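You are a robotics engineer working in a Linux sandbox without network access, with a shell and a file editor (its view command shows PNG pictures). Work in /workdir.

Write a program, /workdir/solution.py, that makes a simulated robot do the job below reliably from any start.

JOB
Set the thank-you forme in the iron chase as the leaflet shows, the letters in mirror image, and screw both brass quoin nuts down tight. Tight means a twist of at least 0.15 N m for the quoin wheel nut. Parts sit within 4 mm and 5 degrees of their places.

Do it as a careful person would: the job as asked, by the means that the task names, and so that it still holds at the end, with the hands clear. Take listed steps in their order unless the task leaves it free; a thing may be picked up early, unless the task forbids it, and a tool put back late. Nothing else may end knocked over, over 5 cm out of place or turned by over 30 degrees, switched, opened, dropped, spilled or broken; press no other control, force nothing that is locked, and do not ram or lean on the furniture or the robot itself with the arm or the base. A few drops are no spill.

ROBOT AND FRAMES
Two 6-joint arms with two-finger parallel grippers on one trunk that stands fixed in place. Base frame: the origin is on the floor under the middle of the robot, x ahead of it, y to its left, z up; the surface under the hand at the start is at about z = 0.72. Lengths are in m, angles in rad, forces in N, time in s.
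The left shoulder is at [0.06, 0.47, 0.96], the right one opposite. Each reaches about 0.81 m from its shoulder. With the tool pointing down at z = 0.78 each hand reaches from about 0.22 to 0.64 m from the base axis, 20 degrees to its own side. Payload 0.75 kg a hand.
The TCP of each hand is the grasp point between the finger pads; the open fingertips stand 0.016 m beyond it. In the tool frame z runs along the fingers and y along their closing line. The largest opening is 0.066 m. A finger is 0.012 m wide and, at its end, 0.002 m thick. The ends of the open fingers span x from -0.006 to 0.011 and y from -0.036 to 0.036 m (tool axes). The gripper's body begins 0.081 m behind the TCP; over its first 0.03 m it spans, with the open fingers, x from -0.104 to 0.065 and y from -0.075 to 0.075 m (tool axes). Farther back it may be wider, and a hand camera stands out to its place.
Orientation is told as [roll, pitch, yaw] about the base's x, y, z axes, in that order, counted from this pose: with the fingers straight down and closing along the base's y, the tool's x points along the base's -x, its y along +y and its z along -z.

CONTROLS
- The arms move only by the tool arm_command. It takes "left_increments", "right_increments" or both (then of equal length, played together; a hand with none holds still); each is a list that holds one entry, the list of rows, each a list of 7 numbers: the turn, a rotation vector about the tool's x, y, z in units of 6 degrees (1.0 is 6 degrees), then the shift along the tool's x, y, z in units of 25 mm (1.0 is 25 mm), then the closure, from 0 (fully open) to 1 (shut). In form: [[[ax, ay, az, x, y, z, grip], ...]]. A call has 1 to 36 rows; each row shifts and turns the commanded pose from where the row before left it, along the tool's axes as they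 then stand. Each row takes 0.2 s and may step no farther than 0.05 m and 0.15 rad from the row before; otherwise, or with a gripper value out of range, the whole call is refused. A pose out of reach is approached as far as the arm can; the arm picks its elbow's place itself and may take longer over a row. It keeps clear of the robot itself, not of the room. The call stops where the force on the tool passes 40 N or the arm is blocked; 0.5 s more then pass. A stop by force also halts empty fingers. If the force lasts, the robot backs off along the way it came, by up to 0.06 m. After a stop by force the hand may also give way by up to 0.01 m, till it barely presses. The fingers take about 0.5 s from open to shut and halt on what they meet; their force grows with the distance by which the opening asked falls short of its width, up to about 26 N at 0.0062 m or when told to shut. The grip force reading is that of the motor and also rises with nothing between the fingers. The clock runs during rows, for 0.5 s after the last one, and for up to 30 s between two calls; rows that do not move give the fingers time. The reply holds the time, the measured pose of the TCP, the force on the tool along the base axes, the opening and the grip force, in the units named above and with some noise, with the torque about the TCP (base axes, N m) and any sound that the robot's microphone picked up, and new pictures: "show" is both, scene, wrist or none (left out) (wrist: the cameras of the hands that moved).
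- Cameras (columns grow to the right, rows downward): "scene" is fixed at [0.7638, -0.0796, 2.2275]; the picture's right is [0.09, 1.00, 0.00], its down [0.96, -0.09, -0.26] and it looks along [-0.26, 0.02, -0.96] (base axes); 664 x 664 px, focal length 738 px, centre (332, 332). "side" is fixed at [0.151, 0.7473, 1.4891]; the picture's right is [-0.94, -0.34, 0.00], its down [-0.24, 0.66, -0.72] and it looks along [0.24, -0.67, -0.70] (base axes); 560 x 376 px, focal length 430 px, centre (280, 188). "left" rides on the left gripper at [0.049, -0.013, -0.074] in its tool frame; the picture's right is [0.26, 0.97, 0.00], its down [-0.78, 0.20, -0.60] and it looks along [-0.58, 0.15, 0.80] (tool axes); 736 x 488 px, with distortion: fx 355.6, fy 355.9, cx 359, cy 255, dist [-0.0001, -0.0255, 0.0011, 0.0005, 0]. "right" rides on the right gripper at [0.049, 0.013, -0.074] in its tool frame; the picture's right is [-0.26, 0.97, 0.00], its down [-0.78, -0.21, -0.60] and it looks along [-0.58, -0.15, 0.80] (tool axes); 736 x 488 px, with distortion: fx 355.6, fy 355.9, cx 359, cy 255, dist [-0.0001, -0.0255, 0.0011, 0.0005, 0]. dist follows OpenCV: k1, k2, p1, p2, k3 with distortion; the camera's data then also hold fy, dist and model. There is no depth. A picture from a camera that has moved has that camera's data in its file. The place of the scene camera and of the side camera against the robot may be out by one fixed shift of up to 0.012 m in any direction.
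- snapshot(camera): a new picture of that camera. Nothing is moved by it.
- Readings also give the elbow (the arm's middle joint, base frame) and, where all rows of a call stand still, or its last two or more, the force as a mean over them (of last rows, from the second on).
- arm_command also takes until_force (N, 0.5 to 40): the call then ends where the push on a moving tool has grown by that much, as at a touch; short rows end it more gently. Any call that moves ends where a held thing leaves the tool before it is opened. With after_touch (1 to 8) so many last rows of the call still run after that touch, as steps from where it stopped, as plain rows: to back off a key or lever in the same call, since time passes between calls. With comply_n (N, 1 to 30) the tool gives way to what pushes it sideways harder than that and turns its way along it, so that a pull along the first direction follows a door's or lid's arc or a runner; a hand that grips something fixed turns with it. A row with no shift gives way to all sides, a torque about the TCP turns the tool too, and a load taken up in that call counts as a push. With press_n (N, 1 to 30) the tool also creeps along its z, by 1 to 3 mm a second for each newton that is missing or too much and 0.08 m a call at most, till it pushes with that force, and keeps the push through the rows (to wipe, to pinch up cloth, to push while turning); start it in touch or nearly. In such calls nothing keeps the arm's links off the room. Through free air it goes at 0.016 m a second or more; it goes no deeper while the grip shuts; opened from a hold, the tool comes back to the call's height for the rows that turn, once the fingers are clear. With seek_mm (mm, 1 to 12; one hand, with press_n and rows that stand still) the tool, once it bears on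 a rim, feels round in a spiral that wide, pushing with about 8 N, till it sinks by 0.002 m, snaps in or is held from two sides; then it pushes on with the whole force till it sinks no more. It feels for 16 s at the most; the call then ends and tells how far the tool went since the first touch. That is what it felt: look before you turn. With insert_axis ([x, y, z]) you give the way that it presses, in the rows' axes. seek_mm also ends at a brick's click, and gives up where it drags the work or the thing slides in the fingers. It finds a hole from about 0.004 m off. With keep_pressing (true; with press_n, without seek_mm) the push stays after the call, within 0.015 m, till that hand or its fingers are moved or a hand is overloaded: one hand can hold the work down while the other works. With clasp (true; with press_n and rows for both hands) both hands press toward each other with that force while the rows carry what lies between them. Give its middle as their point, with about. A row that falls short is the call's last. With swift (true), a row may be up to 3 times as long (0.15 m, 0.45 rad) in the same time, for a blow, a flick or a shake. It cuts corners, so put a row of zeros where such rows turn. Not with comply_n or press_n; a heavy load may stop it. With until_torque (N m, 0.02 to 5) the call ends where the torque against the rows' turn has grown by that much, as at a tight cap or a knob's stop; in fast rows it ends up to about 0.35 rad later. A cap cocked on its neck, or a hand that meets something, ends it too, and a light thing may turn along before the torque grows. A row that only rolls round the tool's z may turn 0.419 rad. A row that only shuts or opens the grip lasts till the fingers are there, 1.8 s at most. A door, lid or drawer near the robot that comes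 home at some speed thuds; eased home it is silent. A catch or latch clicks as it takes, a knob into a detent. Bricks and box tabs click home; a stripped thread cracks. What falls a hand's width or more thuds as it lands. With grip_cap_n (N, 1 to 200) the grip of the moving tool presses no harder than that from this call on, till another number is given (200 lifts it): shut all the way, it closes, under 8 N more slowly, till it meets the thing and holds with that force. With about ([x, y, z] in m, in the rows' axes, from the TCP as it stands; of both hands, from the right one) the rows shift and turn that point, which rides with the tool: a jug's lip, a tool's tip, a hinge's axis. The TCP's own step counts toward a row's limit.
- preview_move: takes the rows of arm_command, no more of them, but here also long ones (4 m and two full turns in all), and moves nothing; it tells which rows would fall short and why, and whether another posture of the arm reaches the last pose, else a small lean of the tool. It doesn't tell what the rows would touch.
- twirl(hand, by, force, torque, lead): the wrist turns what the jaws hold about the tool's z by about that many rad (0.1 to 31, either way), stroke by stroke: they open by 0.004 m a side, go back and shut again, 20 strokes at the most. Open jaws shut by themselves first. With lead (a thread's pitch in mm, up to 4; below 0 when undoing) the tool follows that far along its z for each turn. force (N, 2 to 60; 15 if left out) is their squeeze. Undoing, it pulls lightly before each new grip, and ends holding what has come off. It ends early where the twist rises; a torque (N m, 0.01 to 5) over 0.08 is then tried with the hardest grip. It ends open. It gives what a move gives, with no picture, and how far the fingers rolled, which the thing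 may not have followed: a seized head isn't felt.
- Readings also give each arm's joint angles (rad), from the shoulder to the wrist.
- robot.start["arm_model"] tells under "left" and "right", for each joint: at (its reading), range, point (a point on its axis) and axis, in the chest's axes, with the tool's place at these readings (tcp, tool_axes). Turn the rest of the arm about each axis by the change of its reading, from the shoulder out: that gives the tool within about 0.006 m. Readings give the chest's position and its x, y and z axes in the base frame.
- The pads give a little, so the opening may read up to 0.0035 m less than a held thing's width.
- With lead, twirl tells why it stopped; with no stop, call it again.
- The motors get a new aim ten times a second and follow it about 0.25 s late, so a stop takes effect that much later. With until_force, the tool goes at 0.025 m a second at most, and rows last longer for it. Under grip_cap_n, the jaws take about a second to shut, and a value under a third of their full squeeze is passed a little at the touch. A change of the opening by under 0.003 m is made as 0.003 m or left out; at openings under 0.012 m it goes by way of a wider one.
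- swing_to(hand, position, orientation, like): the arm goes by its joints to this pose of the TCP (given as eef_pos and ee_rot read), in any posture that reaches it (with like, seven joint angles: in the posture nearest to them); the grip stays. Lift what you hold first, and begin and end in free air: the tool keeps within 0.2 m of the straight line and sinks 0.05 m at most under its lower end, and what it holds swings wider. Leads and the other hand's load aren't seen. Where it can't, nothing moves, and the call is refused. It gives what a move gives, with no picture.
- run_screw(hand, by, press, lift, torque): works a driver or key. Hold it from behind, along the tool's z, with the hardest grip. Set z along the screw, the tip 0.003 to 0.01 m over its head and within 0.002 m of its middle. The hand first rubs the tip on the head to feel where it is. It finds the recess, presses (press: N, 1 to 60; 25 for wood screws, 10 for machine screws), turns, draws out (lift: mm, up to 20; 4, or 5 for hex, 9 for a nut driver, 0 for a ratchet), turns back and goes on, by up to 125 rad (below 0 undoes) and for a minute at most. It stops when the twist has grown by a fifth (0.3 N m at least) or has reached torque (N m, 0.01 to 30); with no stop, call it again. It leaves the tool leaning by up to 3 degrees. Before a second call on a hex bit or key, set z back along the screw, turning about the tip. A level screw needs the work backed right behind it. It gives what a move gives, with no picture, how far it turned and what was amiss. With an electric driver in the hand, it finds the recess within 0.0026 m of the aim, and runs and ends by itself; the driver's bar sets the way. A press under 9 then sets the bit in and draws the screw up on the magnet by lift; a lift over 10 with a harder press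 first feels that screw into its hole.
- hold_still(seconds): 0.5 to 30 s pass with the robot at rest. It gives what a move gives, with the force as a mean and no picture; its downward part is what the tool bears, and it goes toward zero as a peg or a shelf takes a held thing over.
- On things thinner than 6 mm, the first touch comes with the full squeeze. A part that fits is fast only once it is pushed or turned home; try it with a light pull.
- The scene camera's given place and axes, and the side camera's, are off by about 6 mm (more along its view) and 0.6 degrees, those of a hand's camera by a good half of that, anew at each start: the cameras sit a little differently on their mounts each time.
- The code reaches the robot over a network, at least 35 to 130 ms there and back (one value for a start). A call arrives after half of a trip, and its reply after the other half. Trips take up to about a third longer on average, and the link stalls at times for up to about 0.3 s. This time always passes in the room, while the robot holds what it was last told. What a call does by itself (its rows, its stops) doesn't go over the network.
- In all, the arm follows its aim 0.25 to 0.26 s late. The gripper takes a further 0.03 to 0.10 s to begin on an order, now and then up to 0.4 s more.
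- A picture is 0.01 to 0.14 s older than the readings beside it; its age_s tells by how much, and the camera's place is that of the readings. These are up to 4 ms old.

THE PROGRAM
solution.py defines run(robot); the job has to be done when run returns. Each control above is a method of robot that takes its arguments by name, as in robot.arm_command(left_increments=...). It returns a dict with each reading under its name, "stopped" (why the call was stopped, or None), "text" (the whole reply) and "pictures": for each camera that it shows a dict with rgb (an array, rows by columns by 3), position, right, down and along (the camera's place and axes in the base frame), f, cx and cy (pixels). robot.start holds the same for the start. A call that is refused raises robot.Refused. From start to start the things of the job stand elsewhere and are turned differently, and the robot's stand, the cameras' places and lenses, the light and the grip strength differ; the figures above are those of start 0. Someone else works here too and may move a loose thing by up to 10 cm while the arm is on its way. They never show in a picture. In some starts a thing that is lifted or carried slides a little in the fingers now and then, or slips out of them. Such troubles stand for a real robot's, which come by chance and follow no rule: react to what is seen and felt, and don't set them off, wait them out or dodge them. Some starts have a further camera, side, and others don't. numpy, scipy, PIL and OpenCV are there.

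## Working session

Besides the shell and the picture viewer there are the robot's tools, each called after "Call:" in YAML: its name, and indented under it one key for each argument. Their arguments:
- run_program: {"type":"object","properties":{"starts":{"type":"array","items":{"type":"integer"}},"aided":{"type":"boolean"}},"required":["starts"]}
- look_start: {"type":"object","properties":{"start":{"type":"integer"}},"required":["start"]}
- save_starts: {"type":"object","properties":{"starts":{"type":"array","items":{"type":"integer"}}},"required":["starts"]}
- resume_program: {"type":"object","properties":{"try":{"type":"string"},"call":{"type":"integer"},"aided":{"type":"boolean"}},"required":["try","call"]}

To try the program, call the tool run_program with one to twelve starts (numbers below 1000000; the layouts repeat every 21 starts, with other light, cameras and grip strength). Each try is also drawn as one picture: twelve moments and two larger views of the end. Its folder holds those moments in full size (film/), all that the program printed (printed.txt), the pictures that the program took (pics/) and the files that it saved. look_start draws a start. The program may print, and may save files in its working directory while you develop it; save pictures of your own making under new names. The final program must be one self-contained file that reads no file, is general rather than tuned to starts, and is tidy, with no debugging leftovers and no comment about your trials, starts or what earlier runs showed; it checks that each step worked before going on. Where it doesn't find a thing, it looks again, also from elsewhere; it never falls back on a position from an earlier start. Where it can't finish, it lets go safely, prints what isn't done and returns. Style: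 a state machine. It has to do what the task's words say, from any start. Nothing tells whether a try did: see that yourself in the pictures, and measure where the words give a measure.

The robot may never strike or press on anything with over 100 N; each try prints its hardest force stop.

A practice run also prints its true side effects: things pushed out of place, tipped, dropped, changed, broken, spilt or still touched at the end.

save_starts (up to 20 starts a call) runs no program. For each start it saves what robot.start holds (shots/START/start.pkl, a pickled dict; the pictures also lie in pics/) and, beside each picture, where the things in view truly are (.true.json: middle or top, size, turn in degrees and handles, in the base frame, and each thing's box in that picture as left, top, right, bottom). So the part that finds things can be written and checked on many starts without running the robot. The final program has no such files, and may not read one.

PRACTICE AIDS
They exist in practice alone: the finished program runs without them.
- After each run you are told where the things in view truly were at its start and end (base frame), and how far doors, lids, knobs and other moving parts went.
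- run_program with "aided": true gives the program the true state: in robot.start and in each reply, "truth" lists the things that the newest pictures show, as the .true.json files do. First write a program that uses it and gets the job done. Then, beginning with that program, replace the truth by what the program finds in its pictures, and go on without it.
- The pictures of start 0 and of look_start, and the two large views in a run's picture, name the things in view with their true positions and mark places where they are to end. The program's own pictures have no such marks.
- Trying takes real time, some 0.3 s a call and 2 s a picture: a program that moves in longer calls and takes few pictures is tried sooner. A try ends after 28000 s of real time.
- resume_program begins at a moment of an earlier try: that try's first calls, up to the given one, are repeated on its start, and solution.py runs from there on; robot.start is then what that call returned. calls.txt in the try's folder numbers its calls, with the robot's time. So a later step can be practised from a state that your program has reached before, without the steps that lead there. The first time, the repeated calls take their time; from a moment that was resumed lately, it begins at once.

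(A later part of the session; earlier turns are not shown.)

View /workdir/tmp/a.png

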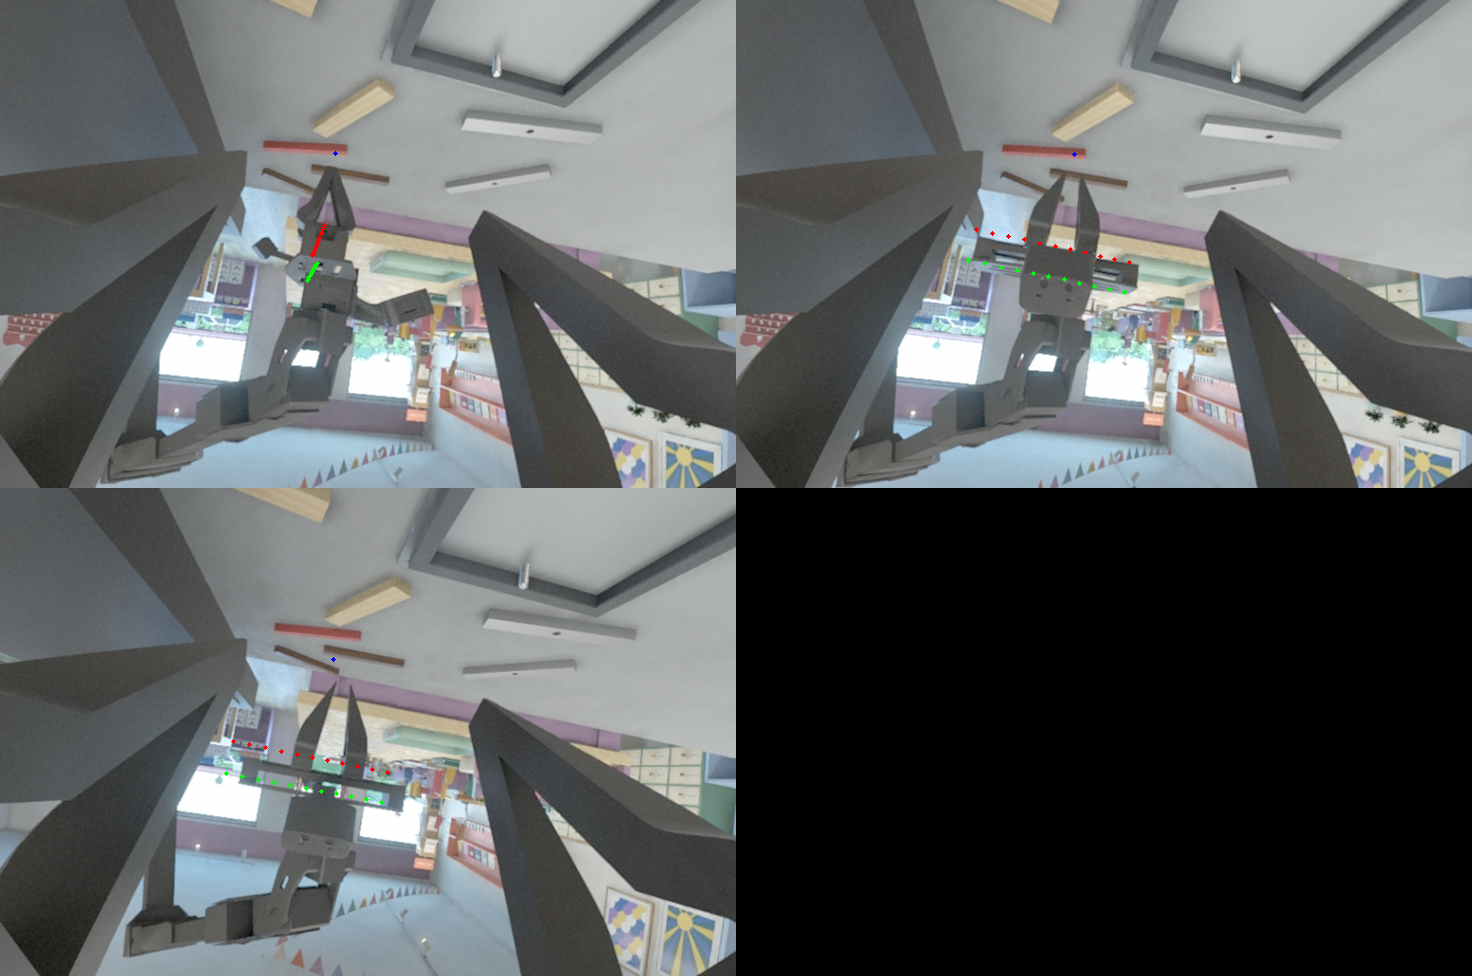

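```bash
cd /workdir; wc -l src/*.py; cat src/90_job.py
```

```text
    15 src/00_head.py
   102 src/10_geometry.py
    76 src/20_kinematics.py
   221 src/30_sight.py
   269 src/40_arm.py
   118 src/50_chase.py
   253 src/60_parts.py
    46 src/62_tracking.py
    26 src/65_leaflet.py
   181 src/70_room.py
    43 src/75_forme.py
   363 src/80_plans.py
    47 src/85_survey.py
   602 src/90_job.py
  2362 total
# ------------------------------------------------------------------ the job

PARKS = {"left": hand_pose(340, 517, 930, 0.17), "right": hand_pose(340, -517, 930, -0.17)}
# Views of the chase: the spot in it (for the left arm), the camera's distance, the hand's facing and the slant.
CHASE_VIEWS = [((0, 0), 330, 0.0, 0.2), ((0, 0), 270, 1.1, 0.3), ((-40, 40), 190, 2.0, 0.3), ((40, 40), 170, 0.6, 0.1),
               ((-40, -40), 170, -0.5, 0.2), ((0, 0), 270, -1.2, 0.3), ((-40, 40), 200, -2.1, 0.3)]
MOST_SETBACKS = 16
MOST_PUSHES = 10
MOST_SHOVES = 6
MOST_STAGINGS = 4
MOST_TURNS = 40
TIGHT = 0.17
PAD_GIVE = 1.2
FAINT = 0.25
# Where a nut is tried on its stud: along the camera's line of sight, which is the least sure, and across it.
NUT_TRIES = [(0, 0), (-1.3, 0), (1.3, 0), (0, -1.2), (0, 1.2), (-2.6, 0), (2.6, 0)]


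class Job:
    """The state machine. A state is a method that does one step, checks it and returns the next state."""

    def __init__(self, robot):
        self.robot, self.room = robot, Room()
        self.arms = [Arm(robot, side) for side in SHOULDERS]
        self.to_do = forme()
        self.calibration = self.coverage = None
        self.thing = self.plan = self.stroke = None
        self.expected = []
        self.reviewed = False
        self.refusals = self.pushes = 0

    @property
    def slot(self):
        return self.to_do[0]

    @property
    def goal(self):
        return self.room.chase @ self.slot.pose

    def run(self):
        state = self.prepare
        while state:
            state = self.step(state)
        self.finish()

    def step(self, state):
        """Runs a state. Whatever goes wrong in it counts against the present slot."""
        try:
            return state()
        except Exception as setback:
            print(f"{state.__name__}: {setback}")
            self.slot.setbacks += 1
            return self.recover if self.slot.setbacks < MOST_SETBACKS + 5 else None

    def finish(self):
        """Lays down what is still held, takes the hands clear and tells what is left to do."""
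        arm = self.arm
        if arm.load:
            pose = arm.pose @ arm.in_hand
            with suppress(Setback, self.robot.Refused):
                arm.descend(raised(arm.pose, origin(resting(arm.load.kind, pose, self.room.supports(), 1) - pose)[2]))
            with suppress(Setback, self.robot.Refused):
                self.let_go()
        for arm in self.arms:
            with suppress(Setback, self.robot.Refused):
                self.park(arm)
        if self.to_do:
            print("Not done:", ", ".join(slot.kind.name for slot in self.to_do))

    # Moves and looks that several states share.

    def nearest_arm(self, point):
        return min(self.arms, key=lambda arm: length(point - SHOULDERS[arm.side]))

    def park(self, arm):
        if not arm.parked:
            arm.drift = np.eye(4)
            arm.follow(self.room.route(arm, PARKS[arm.side]))
            arm.parked = True

    def travel(self, arm, pose, opening=None):
        """Takes an arm to a pose, with the other one out of its way."""
        for other in self.arms:
            if other is not arm:
                self.park(other)
        self.arm, arm.parked, arm.drift = arm, False, np.eye(4)
        if opening is not None:
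            arm.asked_opening = opening
        arm.follow(self.room.route(arm, pose))
        arm.anchor()

    def view_from_above(self, arm, sights, distance, facing=None, slant=0.0):
        pose = self.room.viewpoint(arm, sights, distance, facing, slant)
        if pose is None:
            return None
        self.travel(arm, pose, FULL_OPENING)
        return arm.look()

    def lift(self, height=HOVER):
        """Raises the hand, drawing it out from under the stand first."""
        points = moved(self.arm.pose, self.arm.extent())
        out = STAND_FRONT + 6 - points[points[:, 2] < STAND_TOP, 0].min(initial=np.inf)
        if out > 0:
            self.arm.glide(shift(out + 4, 0, 5) @ self.arm.pose)
        self.arm.glide(raised(self.arm.pose, height))

    def align(self, view):
        """Corrects the arm's pose, and the view's, by where the chase shows."""
        found = fit_pose([view], chase_shape, self.room.chase, [1, 1, 0.6, 0.003, 0.003, 0.003], (6, 5, 4),
                         self.room.boxes() + self.room.studs())
        if found.matched > 25 and found.share > 0.5 and length(found.values[:3]) < 2.5:
            correction = self.room.chase @ inverse(found.pose)
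            self.arm.drift, view.pose = correction @ self.arm.drift, correction @ view.pose

    def view_of_forme(self, arm, facing=None):
        return self.view_from_above(arm, moved(self.room.chase, FRAME_BAND.points * 0.8), 240, facing)

    def locate(self, view, goal, reach):
        """Updates the present thing's pose from a view, and says whether it shows well enough.

        A part that shows beyond its goal is either mistaken or lies on top of its neighbours.
        """
        thing = self.thing
        fits = [find_near(view, Thing(thing.kind, pose), reach, self.room.blockers(thing))
                for pose in [thing.pose] + self.expected]
        found = max(fits, key=lambda fitted: fitted.matched * fitted.share)
        sure = (found.share > max(0.55 - 0.1 * self.slot.setbacks, 0.35) and found.matched > 20 and found.doubt[:2].max() < 1.2
                and gaps_to(self.room.chase, Thing(thing.kind, found.pose), goal).min() > -OVERSHOOT)
        if sure:
            thing.pose, self.expected = found.pose, []
        return sure

    def views_in_chase(self):
        """One view of the present thing after another, beginning where the hand is."""
        arm, aside = self.arm, 0.4 * (self.slot.setbacks % 3)
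        arm.grip(FULL_OPENING)
        yield arm.look()
        for facing in (0.0, 1.2, -1.2):
            yield self.view_from_above(arm, self.thing.box.surface(50), 200, facing - aside)
            yield self.view_of_forme(arm, facing + aside)

    def locate_in_chase(self):
        for view in filter(None, self.views_in_chase()):
            self.align(view)
            if self.locate(view, self.goal, 12):
                return
        self.lose()

    def lose(self):
        """Gives up what was known of the present thing, so that it is searched for."""
        self.room.forget(self.thing)
        self.slot.fallen = self.thing
        self.coverage = Coverage(origin(self.thing.pose), [self.room.leaflet])
        self.arm.load, self.expected = None, []
        raise Setback(f"the {self.thing.kind.name} is not where it was")

    def may_stay(self):
        return lies_before(self.room, self.slot, self.thing) and not self.slot.jammed

    def holds_on_side(self):
        """Whether the fingers have the part by its top and bottom."""
        kind = self.slot.kind
        return kind.name not in BLOCKS and abs(self.arm.opening + PAD_GIVE - kind.size[2]) < 0.9

    def check_hold(self):
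        self.thing.pose = self.arm.pose @ self.arm.in_hand
        if not (abs(self.arm.opening + PAD_GIVE - self.plan.width) < 3.3 or self.holds_on_side()):
            self.lose()

    def look_at_load(self):
        """Finds how the thing sits in the fingers; gives the view with the thing blanked out."""
        arm = self.arm
        view = arm.look()
        self.check_hold()
        found = find_in_hand(view, arm)
        if found.share > 0.5 and found.matched > 15:
            swing = length(untwist(inverse(arm.pose @ arm.in_hand) @ found.pose)[3:])
            arm.in_hand = inverse(arm.pose) @ found.pose
            if swing > 0.15:
                raise Setback("the part has turned in the fingers")
        view.hide(Box(arm.pose @ arm.in_hand, arm.load.kind.size).surface(50), 6)
        return view

    def hand_for(self, pose):
        return pose @ inverse(self.arm.in_hand)

    def put_down(self):
        """Lowers the load onto its target, or until the fingertips are down, and says whether it got there."""
        hand = self.hand_for(raised(self.plan.target, -0.5))
        too_low = origin(self.plan.target)[2] - moved(hand, finger_points(self.arm.opening, (0,)))[:, 2].min()
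        return self.arm.descend(raised(hand, max(0, too_low)), 6)

    def let_go(self):
        arm = self.arm
        self.thing.pose = arm.pose @ arm.in_hand
        arm.grip(self.plan.width + RELEASE)
        arm.load = None
        self.lift()

    # The states.

    def prepare(self):
        """Parks the arms, finds the cameras on the hands, and the chase and the leaflet on the table."""
        for arm in self.arms:
            arm.anchor()
            seen = arm.find_mount(self.robot.start["pictures"][arm.side])
            self.park(arm)
            if not seen:
                arm.find_mount(arm.picture())
        scene = View(self.robot.snapshot(camera="scene")["pictures"]["scene"])
        (chase, chase_score), (leaflet, leaflet_score) = find_chase(scene), find_leaflet(scene)
        if chase_score < 0.3:
            raise Setback("the chase is not in sight")
        self.room.chase, self.room.edge, self.calibration = chase, find_edge(scene), Calibration(chase)
        if leaflet_score > 0.5:
            self.room.leaflet = leaflet_box(leaflet)
        return self.calibrate

    def calibrate(self):
        """Measures the chase and each arm's joint offsets."""
        room, calibration = self.room, self.calibration
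        for arm in self.arms:
            if arm.errors.any():
                continue
            mirror = np.sign(SHOULDERS[arm.side][1])
            views = [self.view_from_above(arm, moved(room.chase, FRAME_BAND.points / 2 + (x, mirror * y, 0)),
                                          distance + 15 * self.slot.setbacks, mirror * facing, slant)
                     for (x, y), distance, facing, slant in CHASE_VIEWS]
            if not calibration.add([view for view in views if view]):
                raise Setback("the views of the chase do not agree")
            chase = calibration.chase_at(calibration.values)
            room.leaflet.pose = shift(*origin(chase - room.chase)) @ room.leaflet.pose
            room.edge += origin(chase - room.chase)[1]
            room.chase = chase
        self.calibration, self.coverage = None, Coverage(origin(room.chase), [room.bed(), room.leaflet])
        return self.survey

    def scan(self):
        coverage = self.coverage
        spots = coverage.next_spots(self.arm.side)
        view = self.view_from_above(self.nearest_arm(spots.mean(0)), spots, coverage.DISTANCES[coverage.round],
                                    coverage.FACINGS[coverage.round])
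        if view:
            coverage.tick_off(self.room.spot(view)[0])

    def survey(self):
        """Looks over the whole table once."""
        self.scan()
        return self.choose if self.coverage.roughly_done() else self.survey

    def choose(self):
        """Takes up the next slot: with the part that is in it already, or with one from the table."""
        if not self.to_do or self.slot.setbacks > MOST_SETBACKS:
            return None
        slot, room, self.pushes = self.slot, self.room, 0
        if slot in room.placed:
            self.thing = room.placed[slot]
            return {QUOIN: self.check_quoin, NUT: self.screw}.get(slot.kind, self.nudge)
        if slot.kind is NUT and slot.offered:
            return self.check_stud
        if slot.fallen and slot.setbacks < MOST_SETBACKS - 5:
            return self.retrieve
        if not self.reviewed and (slot.kind is QUOIN or slot.setbacks > 1):
            return self.review
        candidates = sorted((thing for thing in room.loose if thing.kind.name == slot.kind.name),
                            key=lambda thing: -thing.score - room.on_bed(thing))
        wanted = sum(other.kind is slot.kind and other not in room.placed for other in self.to_do)
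        if len(candidates) < wanted and self.coverage.goes_on(1 if candidates else 3):
            return self.search
        if not candidates:
            return None
        self.thing = candidates[slot.setbacks // 3 % len(candidates)]
        return self.inspect

    def search(self):
        """Looks at another patch of the table for a part that is missing."""
        self.scan()
        return self.choose

    def retrieve(self):
        """Looks for a lost part where it was last; it may lie on top of other things."""
        slot, room = self.slot, self.room
        thing, slot.fallen = Thing(slot.kind, slot.fallen.pose), None
        room.loose = [other for other in room.loose if other.lies_flat]
        for facing in (0.0, 1.2, -1.2):
            sights = Box(level(*origin(thing.pose)[:2], BED + WALL, heading(thing.pose)), np.add(slot.kind.size, (60, 60, 0)))
            view = self.view_from_above(self.nearest_arm(origin(thing.pose)), sights.surface(50), 250, facing)
            found = room.retrieve(view, thing) if view else thing
            if found.score > max(thing.score, FAINT if slot.kind.size[0] > 100 else 0.45):
                thing = found
            if thing.score > 0.7:
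                break
        if not thing.score:
            return self.choose
        self.thing = thing
        room.loose.append(thing)
        if thing.lies_flat:
            return self.adopt if self.may_stay() else self.inspect
        slot.fallen, self.reviewed = thing, False
        return self.grasp

    def inspect(self):
        """Makes sure from near by what the part is, how it lies and what lies round it."""
        thing = self.thing
        for facing in (None, 1.0):
            view = self.view_from_above(self.nearest_arm(origin(thing.pose)), thing.box.surface(50),
                                        200 + thing.kind.size[0] / 4, facing)
            found = [other for other in self.room.spot(view)[1] if other.kind.name == thing.kind.name] if view else []
            if found:
                self.thing = min(found, key=lambda other: length(origin(other.pose - thing.pose)))
                return self.adopt if self.may_stay() else self.grasp
        self.lose()

    def adopt(self):
        """Leaves a part where it lies on the bed, to be pushed home from there."""
        self.room.forget(self.thing)
        self.room.placed[self.slot], self.reviewed = self.thing, False
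        return self.choose

    def shove(self):
        """Pushes a part over the table to where it can be taken."""
        self.push(self.stroke)
        self.thing.pose, self.expected = (self.expected or [self.thing.pose])[0], []
        return self.inspect

    def grasp(self):
        """Takes the part and sees how it sits in the fingers."""
        thing, room = self.thing, self.room
        plan = self.plan = plan_transfer(room, self.arms, self.slot, thing)
        if (plan is None or plan.awkwardness > AWKWARD) and self.pushes < MOST_SHOVES:
            self.stroke = plan_shove(room, self.arms, thing)
            if self.stroke:
                return self.shove
        if plan is None:
            raise Setback("no way to take it")
        arm, thing.pose = plan.arm, plan.pose
        hand = thing.pose @ plan.skew @ plan.grip
        room.tried.append(hand)
        back = origin(hovering(hand[None])[0] - hand)
        self.travel(arm, shift(*back) @ hand, FULL_OPENING)
        found = find_near(arm.look(), thing, 7, room.blockers(thing))
        least = max(0.45 - 0.03 * self.slot.setbacks, 0.3) if thing.lies_flat else FAINT
        if min(found.share, found.least_share) < least:
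            raise Setback("the part does not show under the hand")
        hand = found.pose @ plan.skew @ plan.grip
        above = shift(*back / back[2] * max(thing.kind.size[2] + 5 - tip_of(plan.grip)[2], 0)) @ hand
        arm.asked_opening = plan.opening
        arm.glide(above)
        arm.settle(above, 2.5)
        if not arm.descend(hand):
            raise Setback("the fingers do not get down beside the part")
        arm.settle(hand, 2, 2)
        arm.grip(0)
        arm.load, arm.in_hand = thing, centred(inverse(arm.pose) @ found.pose @ plan.skew, plan.grip)
        self.check_hold()
        found = find_in_hand(arm.look(), arm, standing=True)
        if found.share < least - 0.03 * self.slot.setbacks:
            self.lose()
        arm.in_hand = inverse(arm.pose) @ found.pose
        room.forget(thing)
        self.refusals, self.slot.fallen = 0, None
        self.lift()
        self.look_at_load()
        return self.carry

    def carry(self):
        """Takes the load to its slot; or to a free spot, if it needs another grip or the slot keeps refusing it."""
        if self.holds_on_side():
            return self.roll_over
        lay_aside = self.refusals >= (4 if self.slot.kind is QUOIN else 2) or self.slot.setbacks > MOST_SETBACKS
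        self.plan = plan_delivery(self.room, self.slot, self.plan, lay_aside)
        self.travel(self.arm, raised(self.hand_for(self.plan.target), HOVER - 6))
        self.check_hold()
        if self.plan.staged:
            self.reviewed &= not lay_aside
            return self.stage
        self.refusals += 1
        return {QUOIN: self.seat_quoin, NUT: self.start_nut}.get(self.slot.kind, self.set_down)

    def stage(self):
        """Lays the part on the table, to be taken again with another grip or by the other arm."""
        self.look_at_load()
        if not self.put_down() and self.slot.setbacks <= MOST_SETBACKS:
            self.room.taken.append(Box(self.plan.target, self.thing.kind.size))
            raise Setback("something lies on the spot")
        self.let_go()
        return self.leave_on_table(self.plan.target)

    def roll_over(self):
        """Rights a part that has got on its side: stands it on an edge, leaning far over, and draws the fingers away."""
        arm = self.arm
        spot, hand, drawn = plan_roll(self.room, arm)
        self.travel(arm, raised(hand, HOVER))
        self.check_hold()
        arm.descend(hand)
        arm.grip(self.slot.kind.size[2] + RELEASE)
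        arm.load, self.slot.offered = None, False
        arm.glide(drawn, 3, free=False)
        self.lift()
        return self.leave_on_table(spot)

    def leave_on_table(self, pose):
        self.room.loose.append(Thing(self.slot.kind, pose, 1.0))
        self.slot.stagings += 1
        if self.slot.stagings > MOST_STAGINGS:
            self.room.loose = [thing for thing in self.room.loose if not self.room.on_bed(thing)]
            raise Setback("no grip leads into the slot")
        return self.choose

    def line_up(self, height):
        """Brings the load this far over its set-down, by a fresh look at it and at the chase."""
        self.align(self.look_at_load())
        hand = raised(self.hand_for(self.plan.target), height)
        self.arm.glide(hand)
        self.arm.settle(hand, 1.5)

    def leave_in_chase(self, pose):
        self.let_go()
        self.thing.pose = pose
        self.room.placed[self.slot] = self.thing
        return self.choose

    def set_down(self):
        """Lays the part on the chase's bed, near its slot."""
        self.line_up(25)
        if not self.put_down():
            raise Setback("the part does not get down to the bed")
        self.check_hold()
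        self.reviewed = False
        return self.leave_in_chase(level(*origin(self.thing.pose)[:2], BED, heading(self.thing.pose)))

    def nudge(self):
        """Pushes the part towards the far left corner, a stroke at a time, until it sits in its slot."""
        thing, room = self.thing, self.room
        self.locate_in_chase()
        gaps = gaps_to(room.chase, thing, self.goal)
        for axis in np.argsort(-gaps):
            if gaps[axis] > self.slot.play + 0.15 * max(0, self.pushes - 4) and self.pushes < MOST_PUSHES:
                push = plan_push(room, self.arms, thing, self.goal, heading(room.chase) + axis * np.pi / 2,
                                 min(4 + self.pushes, 9))
                if push:
                    self.push(push)
                    return self.nudge
        if (gaps > self.slot.leeway).any():
            room.loose.append(room.placed.pop(self.slot))
            self.slot.jammed, self.reviewed = True, False
            raise Setback("the part does not go into its slot")
        for slot, other in room.placed.items():
            if other is not thing and other.overlaps(thing):
                other.pose = room.chase @ slot.pose
        return self.next_slot

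    def push(self, push):
        arm = push.arm
        self.pushes += 1
        self.travel(arm, raised(push.start, 24), push.opening)
        arm.settle(raised(push.start, 24), 2.5)
        if arm.descend(push.start):
            arm.glide(push.end, 2.5, free=False)
            self.expected = [push.outcome]
            back = origin(push.start - push.end)
            arm.glide(shift(*back * min(1, 11 / length(back))) @ push.end, free=False)
        else:
            self.room.tried.append(push.start)
        self.lift()

    def review(self):
        """Looks the forme over; every part that is not at home in its slot is taken up again."""
        room, astray = self.room, []
        view = self.view_of_forme(self.nearest_arm(origin(room.chase)))
        if view:
            self.align(view)
            for slot, self.thing in room.placed.items():
                if slot.kind not in (QUOIN, NUT):
                    goal = room.chase @ slot.pose
                    self.expected = [goal]
                    if not self.locate(view, goal, 4) or gaps_to(room.chase, self.thing, goal).max() > slot.play:
                        astray.append(slot)
        self.to_do, self.expected, self.reviewed = astray + self.to_do, [], True
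        return self.choose

    def seat_quoin(self):
        """Lowers the quoin over its stud."""
        self.line_up(22)
        if not self.arm.peck(raised(self.hand_for(self.plan.target), 8), 14):
            raise Setback("the quoin does not go over its stud")
        return self.sink_quoin

    def sink_quoin(self):
        """Lowers the quoin in beside the forme as far as the fingers can follow, and lets it drop home."""
        arm = self.arm
        for yaw in (0, 0, 0.007, -0.007, 0.014, -0.014):
            hand = self.hand_for(self.plan.target @ turn(2, yaw))
            arm.glide(raised(hand, 9), 5, free=False)
            arm.descend(raised(hand, -1))
            self.align(self.look_at_load())
            if moved(arm.pose @ arm.in_hand, QUOIN_ENDS)[:, 2].max() < BED + WALL - 1.5:
                return self.leave_in_chase(self.goal)
        raise Setback("the quoin does not go in beside the forme")

    def check_quoin(self):
        self.locate_in_chase()
        return self.next_slot

    def start_nut(self):
        """Stands the nut on its stud and turns it on, so far that a light pull does not lift it."""
        arm, self.slot.offered = self.arm, True
        for attempt, offset in enumerate(NUT_TRIES):
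            if attempt % 3 == 0:
                self.look_at_load()
            sight = (self.plan.target - self.hand_for(self.plan.target) @ arm.mount)[:2, 3]
            nut = shift(*np.array([sight, [-sight[1], sight[0]]]).T @ offset / length(sight), 0) @ self.plan.target
            arm.glide(self.hand_for(raised(nut, 10)))
            arm.settle(self.hand_for(raised(nut, 10)), 1.5, 2)
            arm.glide(self.hand_for(nut), 4, free=False)
            arm.follow(self.hand_for(nut @ turn(2, -np.linspace(0, NUT_START, 10))), free=False)
            self.check_hold()
            if self.holds_on_side():
                raise Setback("the nut has flipped in the fingers")
            if arm.held_down():
                return self.leave_in_chase(raised(self.goal, 8))
            self.lift(5)
        raise Setback("the nut does not take the thread")

    def check_stud(self):
        """Sees whether a nut that was lost near the stud is on it after all."""
        sights = Box(self.goal, NUT.size).surface(50)
        view = self.view_from_above(self.nearest_arm(origin(self.goal)), sights, 170)
        self.slot.offered = False
        found = view and find_on_stud(view, self.goal)
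        if found and found.share > 0.6 and found.matched > 15:
            self.room.placed[self.slot] = Thing(NUT, found.pose)
        return self.choose

    def nut_height(self):
        """How high the nut stands on its stud, or None if it takes a look from elsewhere to tell."""
        found = find_on_stud(self.arm.look(), self.goal)
        if found.share < 0.6 or found.matched < 15:
            return None
        self.thing.pose = found.pose
        return origin(found.pose - self.goal)[2]

    def screw(self):
        """Gives the nut one more turn, until it is down on the quoin and has held against the twist in two grips."""
        slot, nut, seat = self.slot, self.thing, self.goal
        arm, hands = plan_stroke(self.room, self.arms, nut, seat)
        above = raised(hands, origin(nut.pose - seat)[2] + 9)
        for index in (0, len(hands) // 2, -1):
            self.travel(arm, above[index], NUT_OPENING)
            height = self.nut_height()
            if height is not None:
                break
        else:
            self.lose()
        tight = slot.firm_readings >= 5 and height < 3
        if tight or slot.turns == MOST_TURNS:
            if not tight:
                print("Not done: a nut does not feel tight")
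            self.lift()
            return self.next_slot
        slot.turns += 1
        if index:
            self.travel(arm, above[0])
        hands = raised(hands, max(0, height - 1))
        arm.descend(hands[0])
        arm.settle(hands[0], 2.5)
        if arm.miss(hands[0]) < 4:
            arm.grip(0)
            if abs(arm.opening - NUT.size[1]) < 3.5:
                firm = arm.wring(hands, len(hands) if height > 2.2 else 3, TIGHT)
                slot.firm_readings += firm * (height < 3)
            arm.grip(NUT_OPENING)
            arm.anchor()
        return self.screw

    def next_slot(self):
        """Goes on. A part that has once been at home is not taken out for a small gap: its neighbours will close it."""
        slot = self.to_do.pop(0)
        slot.leeway = np.maximum(slot.leeway, 7)
        self.room.tried = []
        return self.choose

    def recover(self):
        """Gets the hand clear after a setback and goes on from what it holds."""
        arm = self.arm
        if not arm.load:
            arm.grip(min(arm.opening + RELEASE, FULL_OPENING))
        self.lift(max(0, TABLE + 55 - tip_of(arm.pose)[2]))
        arm.anchor()
        if self.coverage is None:
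            if self.slot.setbacks > MOST_SETBACKS:
                return None
            return self.calibrate if self.calibration else self.prepare
        if arm.load:
            self.check_hold()
            return self.carry
        return self.choose


def run(robot):
    Job(robot).run()
```

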